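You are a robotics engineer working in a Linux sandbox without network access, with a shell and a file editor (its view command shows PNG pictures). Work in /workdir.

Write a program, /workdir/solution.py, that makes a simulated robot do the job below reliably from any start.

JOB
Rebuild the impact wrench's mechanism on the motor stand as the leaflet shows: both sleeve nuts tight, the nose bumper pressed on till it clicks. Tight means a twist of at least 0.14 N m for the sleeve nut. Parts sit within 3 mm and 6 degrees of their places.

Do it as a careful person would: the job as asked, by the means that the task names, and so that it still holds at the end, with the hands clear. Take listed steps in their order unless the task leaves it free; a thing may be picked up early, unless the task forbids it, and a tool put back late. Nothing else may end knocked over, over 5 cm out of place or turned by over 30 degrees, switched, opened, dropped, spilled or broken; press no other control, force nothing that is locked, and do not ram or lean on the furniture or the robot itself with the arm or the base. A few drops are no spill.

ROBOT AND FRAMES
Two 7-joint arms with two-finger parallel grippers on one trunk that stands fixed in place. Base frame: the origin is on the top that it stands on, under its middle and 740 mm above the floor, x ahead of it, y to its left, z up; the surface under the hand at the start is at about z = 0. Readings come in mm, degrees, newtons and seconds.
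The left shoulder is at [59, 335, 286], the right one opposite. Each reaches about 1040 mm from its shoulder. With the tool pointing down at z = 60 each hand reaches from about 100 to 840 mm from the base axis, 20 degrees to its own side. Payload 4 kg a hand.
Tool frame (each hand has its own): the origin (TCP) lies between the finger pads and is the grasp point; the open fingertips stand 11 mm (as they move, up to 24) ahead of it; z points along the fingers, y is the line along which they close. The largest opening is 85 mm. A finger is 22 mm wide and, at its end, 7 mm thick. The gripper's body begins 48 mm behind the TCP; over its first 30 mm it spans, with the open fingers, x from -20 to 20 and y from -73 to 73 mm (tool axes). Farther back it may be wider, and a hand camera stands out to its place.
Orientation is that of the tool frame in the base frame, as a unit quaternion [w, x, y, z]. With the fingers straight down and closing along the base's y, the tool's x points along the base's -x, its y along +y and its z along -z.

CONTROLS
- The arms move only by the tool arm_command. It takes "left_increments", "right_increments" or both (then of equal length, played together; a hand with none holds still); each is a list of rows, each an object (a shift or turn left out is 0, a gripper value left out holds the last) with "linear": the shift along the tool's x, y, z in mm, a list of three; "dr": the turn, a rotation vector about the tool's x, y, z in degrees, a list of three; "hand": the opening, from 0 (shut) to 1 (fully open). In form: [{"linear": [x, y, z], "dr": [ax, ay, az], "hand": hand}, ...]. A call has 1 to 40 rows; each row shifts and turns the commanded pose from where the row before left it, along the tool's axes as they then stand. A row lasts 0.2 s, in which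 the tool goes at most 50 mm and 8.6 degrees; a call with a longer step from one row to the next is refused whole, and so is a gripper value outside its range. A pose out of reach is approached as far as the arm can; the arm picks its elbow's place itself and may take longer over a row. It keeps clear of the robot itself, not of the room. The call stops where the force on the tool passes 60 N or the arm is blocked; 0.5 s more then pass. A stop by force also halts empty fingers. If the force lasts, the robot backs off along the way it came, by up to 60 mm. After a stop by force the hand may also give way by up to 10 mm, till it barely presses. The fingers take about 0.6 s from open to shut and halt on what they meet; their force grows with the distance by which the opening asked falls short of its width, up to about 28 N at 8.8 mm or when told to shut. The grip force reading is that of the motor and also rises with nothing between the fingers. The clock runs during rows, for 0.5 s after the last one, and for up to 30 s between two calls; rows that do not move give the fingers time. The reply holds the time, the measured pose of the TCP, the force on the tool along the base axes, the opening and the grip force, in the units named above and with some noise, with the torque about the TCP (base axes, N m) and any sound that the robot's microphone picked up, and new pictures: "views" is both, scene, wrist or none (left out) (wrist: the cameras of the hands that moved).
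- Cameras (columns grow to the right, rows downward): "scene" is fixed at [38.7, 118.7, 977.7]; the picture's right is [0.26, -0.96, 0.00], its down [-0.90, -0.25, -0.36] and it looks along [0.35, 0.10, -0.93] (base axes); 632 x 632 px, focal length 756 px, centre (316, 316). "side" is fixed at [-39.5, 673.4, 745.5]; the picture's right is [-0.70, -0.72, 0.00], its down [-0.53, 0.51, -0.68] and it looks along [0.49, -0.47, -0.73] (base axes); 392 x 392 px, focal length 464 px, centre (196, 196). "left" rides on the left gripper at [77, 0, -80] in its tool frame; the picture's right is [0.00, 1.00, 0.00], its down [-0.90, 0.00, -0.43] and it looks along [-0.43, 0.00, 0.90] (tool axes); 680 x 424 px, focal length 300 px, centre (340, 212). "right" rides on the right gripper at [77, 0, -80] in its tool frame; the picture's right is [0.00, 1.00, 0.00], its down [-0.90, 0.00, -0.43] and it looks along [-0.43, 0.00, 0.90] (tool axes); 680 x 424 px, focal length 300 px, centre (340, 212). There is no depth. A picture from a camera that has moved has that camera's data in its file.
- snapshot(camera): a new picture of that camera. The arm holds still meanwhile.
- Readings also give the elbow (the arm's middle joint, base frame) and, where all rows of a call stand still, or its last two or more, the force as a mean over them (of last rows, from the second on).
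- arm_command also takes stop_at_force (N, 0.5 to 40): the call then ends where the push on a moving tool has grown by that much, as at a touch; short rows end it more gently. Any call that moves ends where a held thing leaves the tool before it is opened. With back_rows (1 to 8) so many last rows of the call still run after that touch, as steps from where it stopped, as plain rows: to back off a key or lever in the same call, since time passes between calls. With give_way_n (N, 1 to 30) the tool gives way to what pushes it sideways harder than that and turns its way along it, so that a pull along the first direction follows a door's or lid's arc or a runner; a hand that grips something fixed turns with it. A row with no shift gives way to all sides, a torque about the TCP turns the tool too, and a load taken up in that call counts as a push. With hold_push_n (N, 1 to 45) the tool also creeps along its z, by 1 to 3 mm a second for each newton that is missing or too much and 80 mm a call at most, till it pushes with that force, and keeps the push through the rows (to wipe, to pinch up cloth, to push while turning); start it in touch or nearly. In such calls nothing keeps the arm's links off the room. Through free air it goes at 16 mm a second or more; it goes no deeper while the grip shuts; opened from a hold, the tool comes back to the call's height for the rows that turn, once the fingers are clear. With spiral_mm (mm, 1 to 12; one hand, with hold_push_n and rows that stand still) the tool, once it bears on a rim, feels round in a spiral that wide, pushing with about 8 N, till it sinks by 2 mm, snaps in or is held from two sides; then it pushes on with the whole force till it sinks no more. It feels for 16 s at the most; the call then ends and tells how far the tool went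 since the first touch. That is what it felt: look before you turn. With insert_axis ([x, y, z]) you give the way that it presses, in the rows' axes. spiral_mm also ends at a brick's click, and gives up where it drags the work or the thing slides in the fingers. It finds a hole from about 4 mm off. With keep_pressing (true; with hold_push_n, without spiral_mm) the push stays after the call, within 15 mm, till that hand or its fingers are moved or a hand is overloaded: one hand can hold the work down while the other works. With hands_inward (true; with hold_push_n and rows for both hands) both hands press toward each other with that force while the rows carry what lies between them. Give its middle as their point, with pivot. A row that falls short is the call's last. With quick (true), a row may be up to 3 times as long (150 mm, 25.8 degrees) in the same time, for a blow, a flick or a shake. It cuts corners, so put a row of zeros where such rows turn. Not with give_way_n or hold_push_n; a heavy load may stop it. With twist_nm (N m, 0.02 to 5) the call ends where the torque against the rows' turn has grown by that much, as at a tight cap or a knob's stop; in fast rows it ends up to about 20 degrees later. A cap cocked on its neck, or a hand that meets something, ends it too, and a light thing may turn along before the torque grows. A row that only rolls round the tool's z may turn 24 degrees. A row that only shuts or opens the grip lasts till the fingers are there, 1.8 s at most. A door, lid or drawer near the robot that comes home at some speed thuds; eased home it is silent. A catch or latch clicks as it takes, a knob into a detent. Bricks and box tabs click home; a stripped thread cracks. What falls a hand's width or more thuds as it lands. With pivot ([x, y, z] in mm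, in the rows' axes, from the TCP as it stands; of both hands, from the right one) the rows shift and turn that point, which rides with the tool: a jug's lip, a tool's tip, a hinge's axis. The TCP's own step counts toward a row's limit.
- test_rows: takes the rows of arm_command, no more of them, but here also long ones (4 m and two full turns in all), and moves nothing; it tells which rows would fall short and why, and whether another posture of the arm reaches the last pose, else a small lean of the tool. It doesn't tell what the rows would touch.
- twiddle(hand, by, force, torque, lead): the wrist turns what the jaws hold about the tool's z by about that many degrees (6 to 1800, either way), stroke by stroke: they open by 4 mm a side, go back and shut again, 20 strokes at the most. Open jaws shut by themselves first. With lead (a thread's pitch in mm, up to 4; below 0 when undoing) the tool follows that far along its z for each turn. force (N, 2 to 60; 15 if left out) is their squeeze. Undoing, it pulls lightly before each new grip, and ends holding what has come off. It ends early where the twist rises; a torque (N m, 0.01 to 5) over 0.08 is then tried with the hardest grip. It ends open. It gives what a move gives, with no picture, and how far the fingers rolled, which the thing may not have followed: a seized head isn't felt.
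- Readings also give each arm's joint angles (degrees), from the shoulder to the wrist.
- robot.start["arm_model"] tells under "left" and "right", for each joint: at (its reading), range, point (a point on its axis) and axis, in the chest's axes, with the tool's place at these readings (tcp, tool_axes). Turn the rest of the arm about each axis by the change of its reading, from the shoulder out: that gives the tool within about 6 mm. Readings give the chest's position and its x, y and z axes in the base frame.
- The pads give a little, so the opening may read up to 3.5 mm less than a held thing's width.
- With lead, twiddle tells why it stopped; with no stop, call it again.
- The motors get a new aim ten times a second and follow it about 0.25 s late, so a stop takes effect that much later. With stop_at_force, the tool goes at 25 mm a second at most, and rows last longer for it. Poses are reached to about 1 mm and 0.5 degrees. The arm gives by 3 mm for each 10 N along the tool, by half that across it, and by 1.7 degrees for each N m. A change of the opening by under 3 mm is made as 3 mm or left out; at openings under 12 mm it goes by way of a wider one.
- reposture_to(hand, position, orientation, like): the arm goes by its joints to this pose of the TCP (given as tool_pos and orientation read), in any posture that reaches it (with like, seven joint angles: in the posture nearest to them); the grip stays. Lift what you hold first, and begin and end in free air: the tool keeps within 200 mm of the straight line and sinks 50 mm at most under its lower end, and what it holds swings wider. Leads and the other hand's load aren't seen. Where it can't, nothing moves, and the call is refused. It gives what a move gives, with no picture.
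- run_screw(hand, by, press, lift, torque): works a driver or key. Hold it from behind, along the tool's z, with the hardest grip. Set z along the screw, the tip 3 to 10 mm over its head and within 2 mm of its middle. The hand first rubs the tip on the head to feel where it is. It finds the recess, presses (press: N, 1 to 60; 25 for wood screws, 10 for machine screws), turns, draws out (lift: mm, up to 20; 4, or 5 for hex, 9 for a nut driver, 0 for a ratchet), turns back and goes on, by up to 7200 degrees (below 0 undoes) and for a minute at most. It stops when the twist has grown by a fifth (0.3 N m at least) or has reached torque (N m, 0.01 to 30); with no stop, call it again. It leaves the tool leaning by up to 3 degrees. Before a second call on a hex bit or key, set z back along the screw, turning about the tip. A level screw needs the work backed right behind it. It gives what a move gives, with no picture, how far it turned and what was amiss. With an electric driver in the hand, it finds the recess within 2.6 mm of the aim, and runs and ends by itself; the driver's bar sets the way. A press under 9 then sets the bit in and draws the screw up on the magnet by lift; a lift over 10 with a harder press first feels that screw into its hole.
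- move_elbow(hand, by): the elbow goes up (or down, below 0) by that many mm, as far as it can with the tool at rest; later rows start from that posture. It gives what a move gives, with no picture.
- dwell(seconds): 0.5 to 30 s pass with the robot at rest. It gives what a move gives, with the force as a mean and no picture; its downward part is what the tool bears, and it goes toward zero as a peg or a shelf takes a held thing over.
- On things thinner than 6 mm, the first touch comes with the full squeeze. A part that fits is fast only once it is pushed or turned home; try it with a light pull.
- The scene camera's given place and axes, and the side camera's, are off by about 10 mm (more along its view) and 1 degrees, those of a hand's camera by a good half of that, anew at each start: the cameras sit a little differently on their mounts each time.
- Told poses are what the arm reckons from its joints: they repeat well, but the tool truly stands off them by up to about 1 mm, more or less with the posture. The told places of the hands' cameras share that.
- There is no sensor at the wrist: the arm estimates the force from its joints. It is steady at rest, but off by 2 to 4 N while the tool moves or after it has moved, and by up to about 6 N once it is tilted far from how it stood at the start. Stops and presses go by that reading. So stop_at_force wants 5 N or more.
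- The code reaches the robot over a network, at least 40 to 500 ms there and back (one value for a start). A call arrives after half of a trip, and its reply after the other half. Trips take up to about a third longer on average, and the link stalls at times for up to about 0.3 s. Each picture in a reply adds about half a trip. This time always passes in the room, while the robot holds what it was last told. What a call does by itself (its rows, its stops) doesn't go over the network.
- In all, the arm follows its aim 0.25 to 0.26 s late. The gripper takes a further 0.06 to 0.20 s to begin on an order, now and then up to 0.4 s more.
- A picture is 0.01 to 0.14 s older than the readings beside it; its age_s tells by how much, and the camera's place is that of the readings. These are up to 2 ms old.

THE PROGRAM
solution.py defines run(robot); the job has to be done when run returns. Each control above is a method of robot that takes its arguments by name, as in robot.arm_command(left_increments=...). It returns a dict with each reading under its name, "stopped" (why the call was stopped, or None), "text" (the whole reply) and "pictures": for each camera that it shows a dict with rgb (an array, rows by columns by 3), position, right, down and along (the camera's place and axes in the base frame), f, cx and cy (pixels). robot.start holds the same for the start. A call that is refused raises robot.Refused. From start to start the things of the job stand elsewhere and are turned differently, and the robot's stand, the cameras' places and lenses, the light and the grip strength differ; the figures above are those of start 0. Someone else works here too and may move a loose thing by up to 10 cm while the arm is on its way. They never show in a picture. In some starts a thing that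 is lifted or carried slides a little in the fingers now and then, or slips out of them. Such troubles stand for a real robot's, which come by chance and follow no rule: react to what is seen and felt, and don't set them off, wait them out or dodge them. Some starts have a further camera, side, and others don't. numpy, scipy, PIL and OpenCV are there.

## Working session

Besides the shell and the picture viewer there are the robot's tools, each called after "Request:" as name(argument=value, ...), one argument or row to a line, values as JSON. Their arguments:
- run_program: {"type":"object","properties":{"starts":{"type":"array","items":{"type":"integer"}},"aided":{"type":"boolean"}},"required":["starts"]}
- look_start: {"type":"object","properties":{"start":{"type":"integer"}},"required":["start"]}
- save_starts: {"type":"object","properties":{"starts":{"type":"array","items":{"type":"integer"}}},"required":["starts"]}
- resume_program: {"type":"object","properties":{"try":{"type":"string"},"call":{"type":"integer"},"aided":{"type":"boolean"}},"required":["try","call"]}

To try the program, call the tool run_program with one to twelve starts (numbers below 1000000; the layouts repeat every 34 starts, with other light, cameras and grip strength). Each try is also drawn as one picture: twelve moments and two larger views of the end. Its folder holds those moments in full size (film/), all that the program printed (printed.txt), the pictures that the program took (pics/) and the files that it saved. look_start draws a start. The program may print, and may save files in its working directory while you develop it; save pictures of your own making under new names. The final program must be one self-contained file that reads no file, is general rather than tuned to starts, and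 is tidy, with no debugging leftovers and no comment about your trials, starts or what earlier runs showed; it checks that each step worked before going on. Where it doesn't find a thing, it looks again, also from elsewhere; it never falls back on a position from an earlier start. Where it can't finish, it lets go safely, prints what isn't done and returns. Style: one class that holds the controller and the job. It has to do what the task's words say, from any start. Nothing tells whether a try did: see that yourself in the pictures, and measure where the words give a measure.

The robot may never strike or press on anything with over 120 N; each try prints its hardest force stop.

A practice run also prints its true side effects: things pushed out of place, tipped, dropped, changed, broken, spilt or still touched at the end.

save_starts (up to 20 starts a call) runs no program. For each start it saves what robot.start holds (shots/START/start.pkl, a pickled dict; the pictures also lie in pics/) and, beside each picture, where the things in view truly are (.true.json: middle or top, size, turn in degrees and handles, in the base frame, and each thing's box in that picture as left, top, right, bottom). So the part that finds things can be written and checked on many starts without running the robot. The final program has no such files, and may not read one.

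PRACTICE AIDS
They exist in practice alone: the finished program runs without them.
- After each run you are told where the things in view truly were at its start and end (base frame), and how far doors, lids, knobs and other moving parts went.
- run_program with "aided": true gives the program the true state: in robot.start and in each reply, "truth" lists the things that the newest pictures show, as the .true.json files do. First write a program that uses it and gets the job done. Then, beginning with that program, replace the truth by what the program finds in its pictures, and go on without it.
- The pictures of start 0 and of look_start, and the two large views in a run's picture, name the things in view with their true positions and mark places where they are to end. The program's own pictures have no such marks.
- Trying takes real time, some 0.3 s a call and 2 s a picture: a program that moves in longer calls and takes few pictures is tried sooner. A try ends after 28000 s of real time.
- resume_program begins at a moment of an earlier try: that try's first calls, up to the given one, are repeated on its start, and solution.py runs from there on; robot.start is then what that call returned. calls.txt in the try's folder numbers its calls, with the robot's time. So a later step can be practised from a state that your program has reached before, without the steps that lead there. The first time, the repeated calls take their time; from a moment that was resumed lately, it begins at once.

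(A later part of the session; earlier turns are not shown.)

Request:
run_program(
  starts=[58,61,66,90],
)

```text
start 58: the program ran to its end; ended at 1095 s after 465 calls; force stops 0; side effects: none; picture: runs/035_start58/film.png
truly, at the start (base frame, mm): motor stand middle [326.0, -27.0, 57.0], turned -42.0 degrees; sun gear middle [268.0, 259.0, 18.0], turned -36.0 degrees; planet gear middle [235.0, 139.0, 18.0], turned 52.0 degrees; planet gear middle [152.0, 146.0, 6.0], turned 126.0 degrees; planet gear middle [309.0, 126.0, 18.0], turned 21.0 degrees; ring gear middle [478.0, 47.0, 18.0], turned 84.0 degrees; cam shaft middle [358.0, 199.0, 43.0], turned -90.0 degrees; spring seat middle [358.0, 363.0, 7.0], turned -61.0 degrees; hammer spring middle [458.0, 135.0, 23.0], turned -111.0 degrees; impact hammer middle [451.0, 199.0, 26.0], turned -90.0 degrees; square drive anvil middle [350.0, -359.0, 37.0], turned -142.0 degrees; bronze bushing middle [281.0, -340.0, 18.0], turned 102.0 degrees; hammer case middle [446.0, -226.0, 60.0], turned -90.0 degrees; sleeve nut middle [358.0, -176.0, 55.0], turned -90.0 degrees; sleeve nut middle [358.0, -246.0, 55.0], turned -90.0 degrees; nose bumper middle [68.0, -106.0, 7.0], turned 144.0 degrees
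truly, at the end (base frame, mm): motor stand middle [326.0, -27.0, 57.0], turned -43.0 degrees; sun gear middle [326.0, -27.0, 88.0], turned -7.0 degrees; planet gear middle [312.0, -23.0, 88.0], turned -21.0 degrees; planet gear middle [330.0, -41.0, 88.0], turned -157.0 degrees; planet gear middle [335.0, -16.0, 88.0], turned -169.0 degrees; ring gear middle [325.0, -27.0, 88.0], turned 152.0 degrees; cam shaft middle [325.0, -27.0, 125.0], turned -163.0 degrees; spring seat middle [325.0, -27.0, 106.0], turned -98.0 degrees; hammer spring middle [326.0, -26.0, 115.0], turned 6.0 degrees; impact hammer middle [325.0, -27.0, 140.0], turned -39.0 degrees; square drive anvil middle [325.0, -27.0, 172.0], turned 138.0 degrees; bronze bushing middle [326.0, -27.0, 161.0], turned -96.0 degrees; hammer case middle [326.0, -27.0, 130.0], turned -43.0 degrees; sleeve nut middle [292.0, 4.0, 131.0], turned -128.0 degrees; sleeve nut middle [360.0, -58.0, 131.0], turned 35.0 degrees; nose bumper middle [326.0, -27.0, 173.0], turned -127.0 degrees
Done.

start 61: the program ran to its end; ended at 1385 s after 556 calls; force stops 0; side effects: none; picture: runs/035_start61/film.png
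truly, at the start (base frame, mm): motor stand middle [381.0, -136.0, 57.0], turned -90.0 degrees; sun gear middle [235.0, 81.0, 18.0], turned -48.0 degrees; planet gear middle [314.0, 250.0, 6.0], turned 55.0 degrees; planet gear middle [359.0, 183.0, 18.0], turned 121.0 degrees; planet gear middle [352.0, 234.0, 6.0], turned 117.0 degrees; ring gear middle [391.0, -13.0, 18.0], turned -173.0 degrees; cam shaft middle [358.0, 99.0, 43.0], turned -90.0 degrees; spring seat middle [121.0, 128.0, 7.0], turned -47.0 degrees; hammer spring middle [483.0, -104.0, 23.0], turned -3.0 degrees; impact hammer middle [451.0, 99.0, 26.0], turned -90.0 degrees; square drive anvil middle [252.0, -363.0, 37.0], turned 160.0 degrees; bronze bushing middle [186.0, -186.0, 6.0], turned 6.0 degrees; hammer case middle [470.0, -326.0, 60.0], turned -100.0 degrees; sleeve nut middle [358.0, -276.0, 55.0], turned -90.0 degrees; sleeve nut middle [358.0, -346.0, 55.0], turned -90.0 degrees; nose bumper middle [326.0, -462.0, 19.0], turned 104.0 degrees
truly, at the end (base frame, mm): motor stand middle [381.0, -136.0, 57.0], turned -90.0 degrees; planet gear middle [373.0, -148.0, 88.0], turned 3.0 degrees; planet gear middle [395.0, -136.0, 88.0], turned 50.0 degrees; planet gear middle [374.0, -123.0, 88.0], turned 66.0 degrees; ring gear middle [380.0, -137.0, 88.0], turned 102.0 degrees; cam shaft middle [381.0, -136.0, 125.0], turned 149.0 degrees; spring seat middle [380.0, -136.0, 106.0], turned -55.0 degrees; hammer spring middle [380.0, -136.0, 115.0], turned -103.0 degrees; impact hammer middle [381.0, -136.0, 140.0], turned -86.0 degrees; square drive anvil middle [381.0, -136.0, 172.0], turned 90.0 degrees; bronze bushing middle [381.0, -137.0, 161.0], turned 176.0 degrees;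 hammer case middle [381.0, -137.0, 130.0], turned 90.0 degrees; sleeve nut middle [381.0, -90.0, 131.0], turned -75.0 degrees; sleeve nut middle [381.0, -182.0, 131.0], turned -51.0 degrees; nose bumper middle [381.0, -137.0, 173.0], turned 96.0 degrees
planet gear: it slipped out of the fingers
spring seat: it slid in the fingers
spring seat: it slipped out of the fingers
nose bumper: it slipped out of the fingers
Done.

start 66: the program ran to its end; ended at 1267 s after 536 calls; force stops 0; side effects: none; picture: runs/035_start66/film.png
truly, at the start (base frame, mm): motor stand middle [362.0, -63.0, 57.0], turned -114.0 degrees; sun gear middle [184.0, 127.0, 6.0], turned -133.0 degrees; planet gear middle [319.0, 265.0, 18.0], turned 150.0 degrees; planet gear middle [235.0, 213.0, 18.0], turned 159.0 degrees; planet gear middle [279.0, 204.0, 18.0], turned 162.0 degrees; ring gear middle [355.0, 82.0, 18.0], turned -178.0 degrees; cam shaft middle [405.0, 218.0, 43.0], turned 67.0 degrees; spring seat middle [333.0, 330.0, 16.0], turned -164.0 degrees; hammer spring middle [443.0, 80.0, 23.0], turned 15.0 degrees; impact hammer middle [427.0, 149.0, 26.0], turned 95.0 degrees; square drive anvil middle [189.0, -72.0, 25.0], turned 129.0 degrees; bronze bushing middle [259.0, -307.0, 18.0], turned 90.0 degrees; hammer case middle [446.0, -226.0, 60.0], turned -90.0 degrees; sleeve nut middle [358.0, -176.0, 55.0], turned -90.0 degrees; sleeve nut middle [358.0, -246.0, 55.0], turned -90.0 degrees; nose bumper middle [360.0, -292.0, 19.0], turned 98.0 degrees
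truly, at the end (base frame, mm): motor stand middle [362.0, -63.0, 57.0], turned -114.0 degrees; planet gear middle [350.0, -72.0, 88.0], turned 122.0 degrees; planet gear middle [361.0, -48.0, 88.0], turned -1.0 degrees; planet gear middle [375.0, -69.0, 88.0], turned -116.0 degrees; ring gear middle [363.0, -63.0, 88.0], turned 133.0 degrees; cam shaft middle [362.0, -63.0, 125.0], turned -114.0 degrees; spring seat middle [362.0, -63.0, 106.0], turned 83.0 degrees; hammer spring middle [363.0, -63.0, 115.0], turned -40.0 degrees; impact hammer middle [362.0, -63.0, 140.0], turned 64.0 degrees; square drive anvil middle [362.0, -63.0, 172.0], turned 66.0 degrees; bronze bushing middle [362.0, -64.0, 161.0], turned -145.0 degrees; hammer case middle [362.0, -63.0, 130.0], turned -114.0 degrees; sleeve nut middle [381.0, -21.0, 131.0], turned 128.0 degrees; sleeve nut middle [343.0, -105.0, 131.0], turned 8.0 degrees; nose bumper middle [362.0, -63.0, 173.0], turned -145.0 degrees
sun gear: the fingers closed on something else
spring seat: it slipped out of the fingers
anvil: it slipped out of the fingers
Done.

start 90: the program ran to its end; ended at 1379 s after 585 calls; force stops 0; side effects: none; picture: runs/035_start90/film.png
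truly, at the start (base frame, mm): motor stand middle [381.0, 164.0, 57.0], turned -90.0 degrees; sun gear middle [362.0, 466.0, 18.0], turned -47.0 degrees; planet gear middle [382.0, 518.0, 18.0], turned -94.0 degrees; planet gear middle [187.0, 368.0, 6.0], turned -153.0 degrees; planet gear middle [303.0, 225.0, 18.0], turned -81.0 degrees; ring gear middle [441.0, 361.0, 18.0], turned -176.0 degrees; cam shaft middle [463.0, 280.0, 43.0], turned -47.0 degrees; spring seat middle [255.0, 387.0, 19.0], turned 100.0 degrees; hammer spring middle [473.0, 119.0, 23.0], turned -69.0 degrees; impact hammer middle [526.0, 417.0, 21.0], turned -164.0 degrees; square drive anvil middle [252.0, -70.0, 37.0], turned 179.0 degrees; bronze bushing middle [264.0, -6.0, 18.0], turned -157.0 degrees; hammer case middle [470.0, -29.0, 60.0], turned 77.0 degrees; sleeve nut middle [358.0, 24.0, 55.0], turned -90.0 degrees; sleeve nut middle [358.0, -46.0, 55.0], turned -90.0 degrees; nose bumper middle [210.0, 117.0, 13.0], turned -92.0 degrees
truly, at the end (base frame, mm): motor stand middle [381.0, 164.0, 57.0], turned -90.0 degrees; sun gear middle [381.0, 164.0, 88.0], turned 149.0 degrees; planet gear middle [374.0, 152.0, 88.0], turned 36.0 degrees; planet gear middle [374.0, 176.0, 88.0], turned -137.0 degrees; planet gear middle [396.0, 164.0, 88.0], turned 113.0 degrees; ring gear middle [382.0, 164.0, 88.0], turned 53.0 degrees; cam shaft middle [381.0, 165.0, 125.0], turned -90.0 degrees; spring seat middle [381.0, 165.0, 106.0], turned -100.0 degrees; hammer spring middle [381.0, 166.0, 115.0], turned -110.0 degrees; impact hammer middle [381.0, 165.0, 140.0], turned 91.0 degrees; square drive anvil middle [381.0, 164.0, 172.0], turned -90.0 degrees; bronze bushing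 middle [381.0, 164.0, 161.0], turned 176.0 degrees; hammer case middle [382.0, 164.0, 130.0], turned 90.0 degrees; sleeve nut middle [381.0, 210.0, 131.0], turned -24.0 degrees; sleeve nut middle [381.0, 118.0, 131.0], turned -86.0 degrees; nose bumper middle [382.0, 164.0, 173.0], turned 49.0 degrees
nose bumper: it slipped out of the fingers
Done.
```

View /workdir/runs/035_start66/film.png

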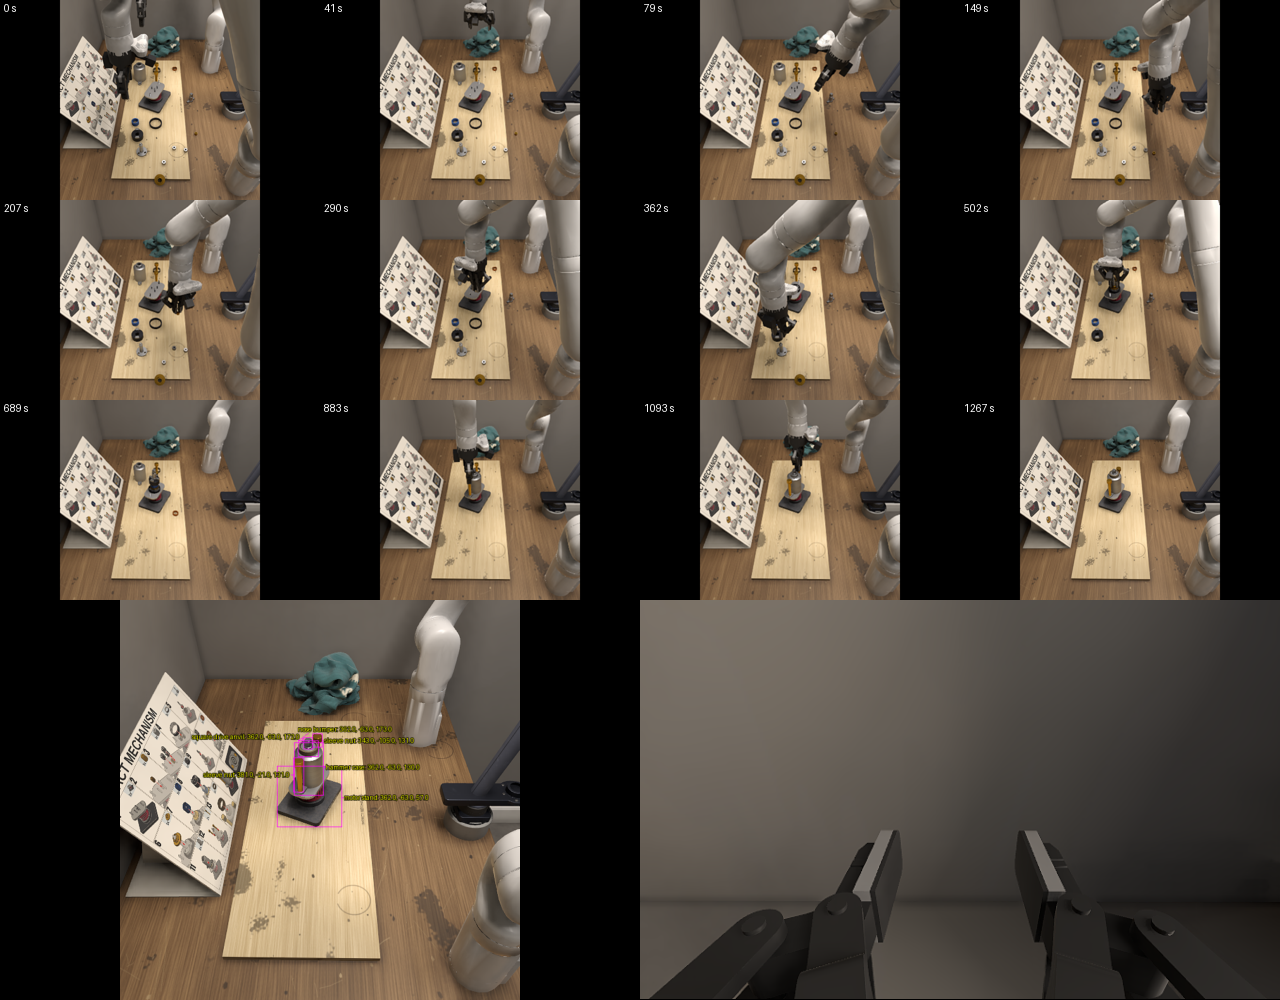

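```bash
cd /workdir; for r in runs/035_*; do echo == $r; grep -n "!!!\|^twiddle\|^pressed\|gives up\|make room\|stand again" $r/log.txt | cut -c1-150; done; cat runs/035_start66/printed.txt; ls runs/035_start66 | head -30
```

```text
== runs/035_start58
649:twiddle 0.0 
654:twiddle -2.1 
659:twiddle -2.2 the twist at the wrist rose to the torque asked for
704:twiddle 3.4 
709:twiddle 0.6 
714:twiddle 0.0 the twist at the wrist rose to the torque asked for
780:pressed -0.4 snap
== runs/035_start61
110:!!! it slipped out of the fingers 
364:!!! it slid in the fingers 
366:!!! it slipped out of the fingers 
746:twiddle 1.7 
751:twiddle -1.8 
756:twiddle -2.1 the twist at the wrist rose to the torque asked for
803:twiddle 3.9 
808:twiddle 1.4 
813:twiddle 1.1 the twist at the wrist rose to the torque asked for
835:!!! it slipped out of the fingers 
901:pressed -0.6 thudsnap
== runs/035_start66
64:!!! the fingers closed on something else 
398:!!! it slipped out of the fingers 
559:!!! it slipped out of the fingers 
765:twiddle 2.9 
770:twiddle 0.2 
775:twiddle -1.0 the twist at the wrist rose to the torque asked for
820:twiddle 2.6 
825:twiddle 0.3 
830:twiddle -1.0 the twist at the wrist rose to the torque asked for
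874:pressed -0.7 snap
== runs/035_start90
752:twiddle 2.1 
757:twiddle 1.1 
762:twiddle 0.4 the twist at the wrist rose to the torque asked for
803:twiddle 4.1 
808:twiddle 2.7 
813:twiddle -0.1 the twist at the wrist rose to the torque asked for
851:!!! it slipped out of the fingers 
905:pressed -0.4 snap
sun gear: the fingers closed on something else
spring seat: it slipped out of the fingers
anvil: it slipped out of the fingers
Done.
001_survey.pk
002_sight.pk
003_round.pk
004_sight.pk
005_hand.pk
006_hand.pk
007_sight.pk
008_hand.pk
009_hand.pk
010_stand.pk
011_hand.pk
012_stand.pk
013_sits.pk
014_sight.pk
015_hand.pk
016_hand.pk
017_stand.pk
018_hand.pk
019_stand.pk
020_sits.pk
021_sight.pk
022_hand.pk
023_hand.pk
024_sight.pk
025_hand.pk
026_hand.pk
027_stand.pk
028_hand.pk
029_stand.pk
030_sits.pk
```

Request:
run_program(
  starts=[35,37,44,45,51,63],
)

```text
start 35: the program ran to its end; ended at 1349 s after 538 calls; force stops 0; side effects: none; picture: runs/036_start35/film.png
truly, at the start (base frame, mm): motor stand middle [285.0, 88.0, 57.0], turned -18.0 degrees; sun gear middle [314.0, 395.0, 18.0], turned -174.0 degrees; planet gear middle [276.0, 437.0, 6.0], turned -47.0 degrees; planet gear middle [161.0, 254.0, 6.0], turned -115.0 degrees; planet gear middle [268.0, 303.0, 18.0], turned 96.0 degrees; ring gear middle [308.0, 209.0, 18.0], turned -90.0 degrees; cam shaft middle [347.0, 306.0, 43.0], turned -18.0 degrees; spring seat middle [233.0, 236.0, 19.0], turned -108.0 degrees; hammer spring middle [408.0, 5.0, 23.0], turned 39.0 degrees; impact hammer middle [420.0, 279.0, 26.0], turned -16.0 degrees; square drive anvil middle [138.0, -186.0, 25.0], turned -28.0 degrees; bronze bushing middle [192.0, -71.0, 18.0],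 turned 159.0 degrees; hammer case middle [416.0, -106.0, 60.0], turned 73.0 degrees; sleeve nut middle [308.0, -76.0, 55.0], turned -90.0 degrees; sleeve nut middle [308.0, -146.0, 55.0], turned -90.0 degrees; nose bumper middle [196.0, -300.0, 17.0], turned -4.0 degrees
truly, at the end (base frame, mm): motor stand middle [285.0, 88.0, 57.0], turned -19.0 degrees; planet gear middle [295.0, 77.0, 88.0], turned 78.0 degrees; planet gear middle [271.0, 85.0, 88.0], turned -82.0 degrees; planet gear middle [290.0, 102.0, 88.0], turned -112.0 degrees; ring gear middle [285.0, 88.0, 88.0], turned 128.0 degrees; cam shaft middle [285.0, 88.0, 125.0], turned -19.0 degrees; spring seat middle [285.0, 88.0, 106.0], turned -93.0 degrees; hammer spring middle [285.0, 89.0, 115.0], turned -23.0 degrees; impact hammer middle [285.0, 87.0, 140.0], turned -19.0 degrees; square drive anvil middle [285.0, 88.0, 172.0], turned -18.0 degrees; bronze bushing middle [285.0, 88.0, 161.0], turned 135.0 degrees; hammer case middle [286.0, 88.0, 130.0], turned -19.0 degrees; sleeve nut middle [241.0, 103.0, 131.0], turned 73.0 degrees; sleeve nut middle [329.0, 73.0, 131.0], turned 47.0 degrees; nose bumper middle [286.0, 88.0, 173.0], turned 141.0 degrees
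Done.

start 37: the program ran to its end; ended at 1364 s after 588 calls; force stops 0; side effects: none; picture: runs/036_start37/film.png
truly, at the start (base frame, mm): motor stand middle [347.0, 192.0, 57.0], turned 2.0 degrees; sun gear middle [187.0, 398.0, 6.0], turned -129.0 degrees; planet gear middle [287.0, 279.0, 18.0], turned 164.0 degrees; planet gear middle [228.0, 358.0, 18.0], turned 123.0 degrees; planet gear middle [203.0, 404.0, 6.0], turned -121.0 degrees; ring gear middle [358.0, 309.0, 18.0], turned -90.0 degrees; cam shaft middle [385.0, 414.0, 43.0], turned -63.0 degrees; spring seat middle [234.0, 445.0, 19.0], turned -4.0 degrees; hammer spring middle [488.0, 285.0, 23.0], turned 41.0 degrees; impact hammer middle [451.0, 399.0, 26.0], turned -90.0 degrees; square drive anvil middle [207.0, -140.0, 31.0], turned -105.0 degrees; bronze bushing middle [344.0, -210.0, 6.0], turned 148.0 degrees; hammer case middle [445.0, 20.0, 60.0], turned -180.0 degrees; sleeve nut middle [358.0, 24.0, 55.0], turned -90.0 degrees; sleeve nut middle [358.0, -46.0, 55.0], turned -90.0 degrees; nose bumper middle [279.0, -85.0, 19.0], turned -84.0 degrees
truly, at the end (base frame, mm): motor stand middle [347.0, 192.0, 57.0], turned 2.0 degrees; planet gear middle [360.0, 185.0, 88.0], turned 46.0 degrees; planet gear middle [347.0, 207.0, 88.0], turned 62.0 degrees; ring gear middle [348.0, 192.0, 88.0], turned 157.0 degrees; cam shaft middle [347.0, 192.0, 125.0], turned 2.0 degrees; spring seat middle [348.0, 192.0, 106.0], turned -142.0 degrees; hammer spring middle [348.0, 192.0, 115.0], turned 143.0 degrees; impact hammer middle [347.0, 192.0, 140.0], turned -173.0 degrees; square drive anvil middle [347.0, 192.0, 172.0], turned -178.0 degrees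; hammer case middle [347.0, 192.0, 130.0], turned -179.0 degrees; sleeve nut middle [301.0, 190.0, 131.0], turned 66.0 degrees; sleeve nut middle [393.0, 194.0, 131.0], turned -171.0 degrees; nose bumper middle [347.0, 192.0, 173.0], turned -134.0 degrees
spring seat: it slipped out of the fingers
Done.

start 44: the program ran to its end; ended at 1657 s after 764 calls; force stops 0; side effects: none; picture: runs/036_start44/film.png
truly, at the start (base frame, mm): motor stand middle [381.0, -136.0, 57.0], turned -90.0 degrees; sun gear middle [283.0, 64.0, 18.0], turned -150.0 degrees; planet gear middle [177.0, 34.0, 6.0], turned 141.0 degrees; planet gear middle [236.0, 125.0, 18.0], turned -127.0 degrees; planet gear middle [374.0, 272.0, 6.0], turned -51.0 degrees; ring gear middle [358.0, 9.0, 18.0], turned -90.0 degrees; cam shaft middle [358.0, 99.0, 43.0], turned -90.0 degrees; spring seat middle [316.0, 244.0, 7.0], turned 12.0 degrees; hammer spring middle [476.0, -75.0, 23.0], turned 133.0 degrees; impact hammer middle [430.0, 72.0, 26.0], turned 121.0 degrees; square drive anvil middle [315.0, -528.0, 10.0], turned -66.0 degrees; bronze bushing middle [151.0, -174.0, 6.0], turned -36.0 degrees; hammer case middle [450.0, -283.0, 60.0], turned 97.0 degrees; sleeve nut middle [358.0, -276.0, 55.0], turned -90.0 degrees; sleeve nut middle [358.0, -346.0, 55.0], turned -90.0 degrees; nose bumper middle [211.0, -314.0, 13.0], turned 157.0 degrees
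truly, at the end (base frame, mm): motor stand middle [381.0, -136.0, 57.0], turned -90.0 degrees; sun gear middle [381.0, -136.0, 88.0], turned 39.0 degrees; planet gear middle [396.0, -136.0, 88.0], turned -165.0 degrees; planet gear middle [374.0, -123.0, 88.0], turned -79.0 degrees; planet gear middle [374.0, -148.0, 88.0], turned 131.0 degrees; ring gear middle [382.0, -135.0, 88.0], turned 100.0 degrees; cam shaft middle [382.0, -136.0, 125.0], turned 150.0 degrees; spring seat middle [382.0, -135.0, 106.0], turned -148.0 degrees; hammer spring middle [382.0, -135.0, 115.0], turned 114.0 degrees; impact hammer middle [382.0, -136.0, 140.0], turned 91.0 degrees; square drive anvil middle [315.0, -528.0, 10.0], turned -66.0 degrees; bronze bushing middle [151.0, -174.0, 6.0], turned -36.0 degrees; hammer case middle [450.0, -283.0, 60.0], turned 97.0 degrees; sleeve nut middle [358.0, -276.0, 55.0], turned -90.0 degrees; sleeve nut middle [358.0, -346.0, 55.0], turned -90.0 degrees; nose bumper middle [211.0, -314.0, 13.0], turned 157.0 degrees
sun gear: it slipped out of the fingers
hammer spring: it hangs askew in the fingers
anvil: it is no longer where it was
not found: anvil
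Not put on: anvil, bronze bushing, hammer case, sleeve nut, sleeve nut, nose bumper

start 45: the program ran to its end; ended at 1381 s after 538 calls; force stops 0; side effects: none; picture: runs/036_start45/film.png
truly, at the start (base frame, mm): motor stand middle [342.0, -27.0, 57.0], turned -24.0 degrees; sun gear middle [285.0, 159.0, 18.0], turned 160.0 degrees; planet gear middle [386.0, 260.0, 18.0], turned -56.0 degrees; planet gear middle [237.0, 195.0, 18.0], turned -67.0 degrees; planet gear middle [315.0, 341.0, 8.0], turned 2.0 degrees; ring gear middle [382.0, 117.0, 18.0], turned -94.0 degrees; cam shaft middle [358.0, 199.0, 43.0], turned -90.0 degrees; spring seat middle [375.0, 309.0, 19.0], turned 167.0 degrees; hammer spring middle [475.0, 90.0, 23.0], turned 104.0 degrees; impact hammer middle [488.0, 171.0, 26.0], turned -6.0 degrees; square drive anvil middle [309.0, -377.0, 37.0], turned -105.0 degrees; bronze bushing middle [227.0, -315.0, 18.0], turned 27.0 degrees; hammer case middle [431.0, -185.0, 60.0], turned -108.0 degrees; sleeve nut middle [358.0, -176.0, 55.0], turned -90.0 degrees; sleeve nut middle [358.0, -246.0, 55.0], turned -90.0 degrees; nose bumper middle [168.0, -131.0, 7.0], turned -113.0 degrees
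truly, at the end (base frame, mm): motor stand middle [342.0, -27.0, 57.0], turned -24.0 degrees; planet gear middle [327.0, -28.0, 88.0], turned 12.0 degrees; planet gear middle [350.0, -39.0, 88.0], turned -30.0 degrees; ring gear middle [342.0, -27.0, 88.0], turned -103.0 degrees; cam shaft middle [342.0, -27.0, 125.0], turned -24.0 degrees; spring seat middle [342.0, -28.0, 106.0], turned -93.0 degrees; hammer spring middle [342.0, -28.0, 115.0], turned -115.0 degrees; impact hammer middle [342.0, -27.0, 140.0], turned 157.0 degrees; square drive anvil middle [341.0, -28.0, 172.0], turned -24.0 degrees; bronze bushing middle [341.0, -28.0, 161.0], turned 97.0 degrees; hammer case middle [342.0, -27.0, 130.0], turned -25.0 degrees; sleeve nut middle [300.0, -8.0, 131.0], turned 24.0 degrees; sleeve nut middle [384.0, -46.0, 131.0], turned 149.0 degrees; nose bumper middle [342.0, -27.0, 173.0], turned 44.0 degrees
planet gear: it slipped out of the fingers
sleeve nut: it slipped out of the fingers
Done.

start 51: the program ran to its end; ended at 1178 s after 527 calls; force stops 0; side effects: none; picture: runs/036_start51/film.png
truly, at the start (base frame, mm): motor stand middle [361.0, 71.0, 57.0], turned -173.0 degrees; sun gear middle [242.0, 296.0, 18.0], turned -12.0 degrees; planet gear middle [328.0, 409.0, 18.0], turned 124.0 degrees; planet gear middle [210.0, 408.0, 8.0], turned -89.0 degrees; planet gear middle [181.0, 363.0, 6.0], turned -91.0 degrees; ring gear middle [383.0, 243.0, 18.0], turned 164.0 degrees; cam shaft middle [337.0, 322.0, 43.0], turned -66.0 degrees; spring seat middle [335.0, 497.0, 7.0], turned -88.0 degrees; hammer spring middle [454.0, 217.0, 23.0], turned 145.0 degrees; impact hammer middle [485.0, 305.0, 26.0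], turned -112.0 degrees; square drive anvil middle [202.0, -102.0, 25.0], turned -179.0 degrees; bronze bushing middle [313.0, -122.0, 18.0], turned 5.0 degrees; hammer case middle [446.0, -76.0, 60.0], turned -90.0 degrees; sleeve nut middle [358.0, -26.0, 55.0], turned -90.0 degrees; sleeve nut middle [358.0, -96.0, 55.0], turned -90.0 degrees; nose bumper middle [344.0, -255.0, 15.0], turned -153.0 degrees
truly, at the end (base frame, mm): motor stand middle [361.0, 71.0, 57.0], turned -173.0 degrees; planet gear middle [362.0, 57.0, 88.0], turned 121.0 degrees; planet gear middle [372.0, 80.0, 88.0], turned 16.0 degrees; ring gear middle [360.0, 71.0, 88.0], turned -164.0 degrees; cam shaft middle [360.0, 71.0, 125.0], turned 68.0 degrees; spring seat middle [360.0, 71.0, 106.0], turned -5.0 degrees; hammer spring middle [360.0, 70.0, 115.0], turned -116.0 degrees; impact hammer middle [360.0, 71.0, 140.0], turned 7.0 degrees; square drive anvil middle [361.0, 71.0, 172.0], turned -174.0 degrees; bronze bushing middle [361.0, 71.0, 161.0], turned -156.0 degrees; hammer case middle [360.0, 71.0, 130.0], turned -173.0 degrees; sleeve nut middle [406.0, 77.0, 131.0], turned -160.0 degrees; sleeve nut middle [315.0, 65.0, 131.0], turned 80.0 degrees; nose bumper middle [360.0, 71.0, 173.0], turned 5.0 degrees
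cam shaft: it slipped out of the fingers
impact hammer: it slipped out of the fingers
Done.

start 63: the program ran to its end; ended at 1877 s after 812 calls; force stops 0; side effects: none; picture: runs/036_start63/film.png
truly, at the start (base frame, mm): motor stand middle [291.0, 63.0, 57.0], turned 54.0 degrees; sun gear middle [340.0, 403.0, 18.0], turned -59.0 degrees; planet gear middle [183.0, 363.0, 18.0], turned -135.0 degrees; planet gear middle [166.0, 228.0, 6.0], turned -43.0 degrees; planet gear middle [183.0, 317.0, 18.0], turned 84.0 degrees; ring gear middle [279.0, 229.0, 18.0], turned -98.0 degrees; cam shaft middle [423.0, 195.0, 43.0], turned 94.0 degrees; spring seat middle [257.0, 382.0, 19.0], turned 122.0 degrees; hammer spring middle [368.0, 195.0, 23.0], turned 109.0 degrees; impact hammer middle [401.0, 299.0, 26.0], turned -90.0 degrees; square drive anvil middle [178.0, -330.0, 10.0], turned 159.0 degrees; bronze bushing middle [166.0, -114.0, 12.0], turned 67.0 degrees; hammer case middle [396.0, -126.0, 60.0], turned -90.0 degrees; sleeve nut middle [308.0, -76.0, 55.0], turned -90.0 degrees; sleeve nut middle [308.0, -146.0, 55.0], turned -90.0 degrees; nose bumper middle [137.0, 16.0, 7.0], turned -86.0 degrees
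truly, at the end (base frame, mm): motor stand middle [291.0, 63.0, 57.0], turned 54.0 degrees; planet gear middle [304.0, 69.0, 88.0], turned 76.0 degrees; planet gear middle [280.0, 72.0, 88.0], turned 98.0 degrees; planet gear middle [290.0, 48.0, 88.0], turned -170.0 degrees; ring gear middle [292.0, 63.0, 88.0], turned -38.0 degrees; cam shaft middle [291.0, 63.0, 125.0], turned -66.0 degrees; spring seat middle [291.0, 63.0, 106.0], turned -125.0 degrees; hammer spring middle [290.0, 63.0, 115.0], turned 121.0 degrees; impact hammer middle [291.0, 63.0, 140.0], turned 54.0 degrees; square drive anvil middle [291.0, 63.0, 172.0], turned 54.0 degrees; bronze bushing middle [291.0, 64.0, 161.0], turned 115.0 degrees; hammer case middle [291.0, 63.0, 130.0], turned 54.0 degrees; sleeve nut middle [264.0, 26.0, 131.0], turned 120.0 degrees; sleeve nut middle [318.0, 100.0, 131.0], turned -22.0 degrees; nose bumper middle [291.0, 63.0, 173.0], turned 177.0 degrees
sun gear: the fingers closed on something else
Done.
```

```bash
cd /workdir; grep -n "found\|  not \|=====\|!!!\|^sight\|^board\|^plan " runs/036_start44/log.txt | cut -c1-160 | awk -F: '$1<70 || $1>560' | head -120; ls runs/036_start44/*.pk | tail -22; cat dev/sh.py; cat dev/off.py
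```

```text
2:===== sun gear
34:board [ 367.   -134.79   -0.  ]
36:found ring gear [358.9  10.   18. ] 0 1.33
37:found motor stand [ 381.9 -135.4   55.4] 0 1.28
38:found hammer spring [477.3 -74.2  22.3] 0 1.23
39:found bronze bushing [ 152.3 -173.6    5.4] 0 1.23
40:found planet gear [374.7 273.2   6. ] 0 1.22
41:found sleeve nut [ 359.  -345.4   54.9] 0 1.18
42:found spring seat [317.3 245.6   6.5] 0 1.12
43:found cam shaft [358.8 100.1  43. ] 0 1.1
44:found sleeve nut [ 358.8 -275.4   55. ] 0 1.08
45:found planet gear [177.9  35.2   6. ] 0 1.06
46:found planet gear [236.6 125.9  18. ] 0 1.04
47:found sun gear [283.8  65.   18. ] 0 1.01
48:found hammer case [ 450.7 -282.2   60. ] 0 0.94
49:found impact hammer [430.7  73.   26.5] 0 0.91
50:found nose bumper [ 213.  -313.    12.9] 22 0.86
51:  not anvil [ 328.3 -539.9    9.7] 94 0.2
52:plan sun gear left True pitch 0 pick 0 w 11.6 23.6 merit 8.8
57:sight sun gear [-0.36 -0.22 -0.   -0.   -0.   -0.13] 0.69 0.69
65:!!! it slipped out of the fingers 
572:found bronze bushing [ 152.4 -173.3    5.5] 0 1.2
573:found sleeve nut [ 359.1 -345.5   55. ] 0 1.18
574:found sleeve nut [ 358.6 -275.5   55. ] 0 1.01
575:found hammer case [ 450.9 -282.1   60. ] 0 0.93
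576:found nose bumper [ 212.1 -313.3   11.6] 20 0.9
577:  not anvil [534.9 101.7  26.4] 25 0.29
578:  not anvil [530.7 100.5  24.5] 0 0.26
579:  not anvil [541.6 103.3   9.9] 92 0.25
580:  not anvil [ 431.9 -132.7   50.5] 0 0.22
581:  not anvil [ 328.5 -538.4    9.7] 95 0.22
582:  not anvil [ 331.7 -529.8   12.7] 103 0.2
596:  not anvil [540.6 102.9  11.4] 100 0.23
613:  not anvil [534.7  14.5  24.5] 0 0.23
630:  not anvil [ 317.  -528.2    9.6] 95 0.33
631:  not anvil [ 334.2 -539.    10. ] 95 0.25
632:  not anvil [ 341.4 -529.9   10.5] 96 0.23
662:found bronze bushing [ 152.4 -173.3    5.4] 0 1.27
663:found sleeve nut [ 359.1 -345.3   55. ] 0 1.21
664:found sleeve nut [ 358.9 -275.2   55. ] 0 1.08
665:found nose bumper [ 212.8 -312.8   13. ] 20 0.91
666:found hammer case [ 450.9 -282.    60. ] 0 0.9
667:  not anvil [533.2  99.5  28.8] 16 0.28
668:  not anvil [547.5 103.5  24.5] 0 0.26
669:  not anvil [ 328.8 -538.6    9.6] 94 0.21
682:  not anvil [505.8  41.   21.2] 98 0.24
683:  not anvil [507.6 -12.1  21.7] 94 0.22
684:  not anvil [506.7   6.3  21.5] 98 0.21
702:found anvil [ 317.5 -527.5   10.3] 99 0.32
703:plan anvil right False pitch 110 pick 18 w 18 30 merit -31.6
709:sight anvil [ 0.35  0.09 -0.29  0.76  1.49 -0.78] 0.4 0.41
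711:!!! it is no longer where it was 
726:  not anvil [ 317.2 -527.5   10. ] 97 0.28
755:  not anvil [524.   65.2  25.7] 15 0.24
756:  not anvil [523.6  85.6  26.6] 15 0.24
757:  not anvil [524.1  74.6  26.6] 15 0.23
758:  not anvil [533.6  95.4  26.8] 29 0.23
759:  not anvil [525.4  24.4  26.4] 15 0.21
792:found sleeve nut [ 359.1 -345.5   55. ] 0 1.15
793:found bronze bushing [ 152.5 -173.2    5.5] 0 1.14
794:found sleeve nut [ 358.5 -275.3   55. ] 0 0.98
795:found hammer case [ 450.9 -282.2   60. ] 0 0.93
796:found nose bumper [ 213.3 -312.7   13.5] 22 0.8
797:  not anvil [547.4 102.9  24.5] 0 0.33
798:  not anvil [ 234.4 -627.1    9.8] 94 0.26
799:  not anvil [542.2 103.1  10.3] 90 0.26
800:  not anvil [534.9 102.   26.6] 26 0.26
801:  not anvil [530.9  99.8  24.5] 0 0.24
802:  not anvil [ 328.6 -538.3    9.7] 96 0.23
803:  not anvil [ 431.7 -130.5   50.5] 0 0.23
817:  not anvil [524.5  47.   26. ] 17 0.24
818:  not anvil [538.  100.7  26.7] 15 0.23
833:  not anvil [ 317.4 -528.1   10.6] 100 0.22
834:  not anvil [ 335.  -539.6    9.8] 94 0.2
876:found bronze bushing [ 152.3 -173.3    5.5] 0 1.29
877:found sleeve nut [ 359.  -345.4   55. ] 0 1.23
878:found sleeve nut [ 358.8 -275.1   55. ] 0 1.08
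879:found hammer case [ 450.8 -282.1   60. ] 0 0.87
880:found nose bumper [ 212.7 -312.7   13.3] 21 0.83
881:  not anvil [533.7 100.5  29. ] 17 0.25
882:  not anvil [546.8 103.2  24.5] 0 0.25
883:  not anvil [540.5 104.    9.9] 92 0.21
884:  not anvil [ 328.7 -538.3    9.5] 95 0.21
898:  not anvil [541.1  85.8   9.9] 99 0.26
899:  not anvil [538.  100.8  26.5] 16 0.23
900:  not anvil [539.5 103.   14. ] 110 0.2
940:    raise LookupError('not found: ' + ', '.join(kind.name for kind in self.missing()))
941:LookupError: not found: anvil
runs/036_start44/073_round.pk
runs/036_start44/074_round.pk
runs/036_start44/075_again.pk
runs/036_start44/076_round.pk
runs/036_start44/077_round.pk
runs/036_start44/078_stand.pk
runs/036_start44/079_round.pk
runs/036_start44/080_again.pk
runs/036_start44/081_round.pk
runs/036_start44/082_round.pk
runs/036_start44/083_sight.pk
runs/036_start44/084_round.pk
runs/036_start44/085_round.pk
runs/036_start44/086_round.pk
runs/036_start44/087_again.pk
runs/036_start44/088_round.pk
runs/036_start44/089_round.pk
runs/036_start44/090_round.pk
runs/036_start44/091_again.pk
runs/036_start44/092_round.pk
runs/036_start44/093_round.pk
runs/036_start44/094_round.pk
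import sys,pickle,glob,numpy as np,cv2,argparse
a=argparse.ArgumentParser();a.add_argument('run');a.add_argument('pats',nargs='+');a.add_argument('-c',type=int,default=4);a.add_argument('-s',type=int,default=340);a.add_argument('-f',action='store_true');a.add_argument('-n',action='store_true');a.add_argument('-p',type=float,default=1.3)
a=a.parse_args()
d=glob.glob(f'/workdir/runs/{a.run}*')[0]
ims=[]
for p in a.pats:
  for f in sorted(glob.glob(f'{d}/*{p}*.pk')):
    D=pickle.load(open(f,'rb'))
    for D in ([dict(view=v,edges=[]) for v in D] if isinstance(D,list) else [D]):
        im=D['view']['rgb']; E=np.vstack(D['edges']) if D['edges'] else np.zeros((0,2))
        if a.f or len(E)<3: s=a.s/680; M=np.array([[s,0,0],[0,s,0.]]); size=(a.s,int(424*s))
        else:
            c=(E.min(0)+E.max(0))/2; h=max((E.max(0)-E.min(0)).max()/2*a.p,30); s=a.s/2/h; M=np.array([[s,0,a.s/2-s*c[0]],[0,s,a.s/2-s*c[1]]]); size=(a.s,a.s)
        im=(255*(cv2.warpAffine(im,M,size,flags=cv2.INTER_CUBIC)/255.)**.7).astype(np.uint8)
        if not a.n:
            for u in E@M[:,:2].T+M[:,2]: cv2.circle(im,(int(round(u[0])),int(round(u[1]))),1 if a.s>300 else 0,(0,255,0),-1)
        cv2.putText(im,f.split('/')[-1][:-3],(3,14),0,.45,(255,255,0),1); ims.append(im)
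h=max(i.shape[0] for i in ims);w=max(i.shape[1] for i in ims); c=min(a.c,len(ims))
W=np.zeros((h*((len(ims)+c-1)//c),w*c,3),np.uint8)
for k,i in enumerate(ims): W[(k//c)*h:(k//c)*h+i.shape[0],(k%c)*w:(k%c)*w+i.shape[1]]=i
cv2.imwrite('/workdir/pics/m.png',W[:,:,::-1])
import sys,os,pickle,glob,json,time
os.makedirs('/tmp/off',exist_ok=True); os.chdir('/tmp/off')
exec(open('/workdir/solution.py').read())
VERB=[True]
def log(*a):
    if VERB[0]: print(*a)
def show(*a,**k): pass
def keep_views(*a): pass
def unslim(D): return make_view(np.float32(D['rgb'])/255,D['pose'],D['f'],D['centre'],D['hand'],np.float32(D['free']))
def truth(s): 
    out={}
    for f in sorted(glob.glob(f'/workdir/shots/{s%34}/pics/*.true.json')):
        for t in json.load(open(f))['things']: out[(t['name'],tuple(t['centre']))]=t
    return list(out.values())
def old_survey(d):
    V=[]
    P,mounts,spots=pickle.load(open(d+'/ba.pk','rb'))
    for h in('right','left'):
        for k in range(12):
            c=pickle.load(open(f'{d}/{h}{k}.pkl','rb'))['pic']
            free=np.zeros((424,680),np.float32); free[3:-3,3:-3]=1; free[262:,:250]=0; free[262:,430:]=0
            V.append(make_view(np.float32(c['rgb'])/255,P[len(V)],300.4,np.array([339.5,211.5]),h,free))
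    return V
def survey_of(d):
    f=glob.glob(d+'/001_survey.pk')
    return [unslim(D) for D in pickle.load(open(f[0],'rb'))] if f else old_survey(d)
def job_for(s):
    start=pickle.load(open(f'/workdir/shots/{s%34}/start.pkl','rb'))
    j=Mechanic(SimpleNamespace(start=start,Refused=KeyError))
    j.use=lambda hand: setattr(j,'hand',hand)
    return j
def start_of(d): return int(d.split('start')[1])
def save(ims,cols,out='/workdir/pics/m.png'):
    h=max(i.shape[0] for i in ims);w=max(i.shape[1] for i in ims)
    W=np.zeros((h*((len(ims)+cols-1)//cols),w*cols,3),np.uint8)
    for k,i in enumerate(ims): W[(k//cols)*h:(k//cols)*h+i.shape[0],(k%cols)*w:(k%cols)*w+i.shape[1]]=i
    cv2.imwrite(out,W[:,:,::-1])
```

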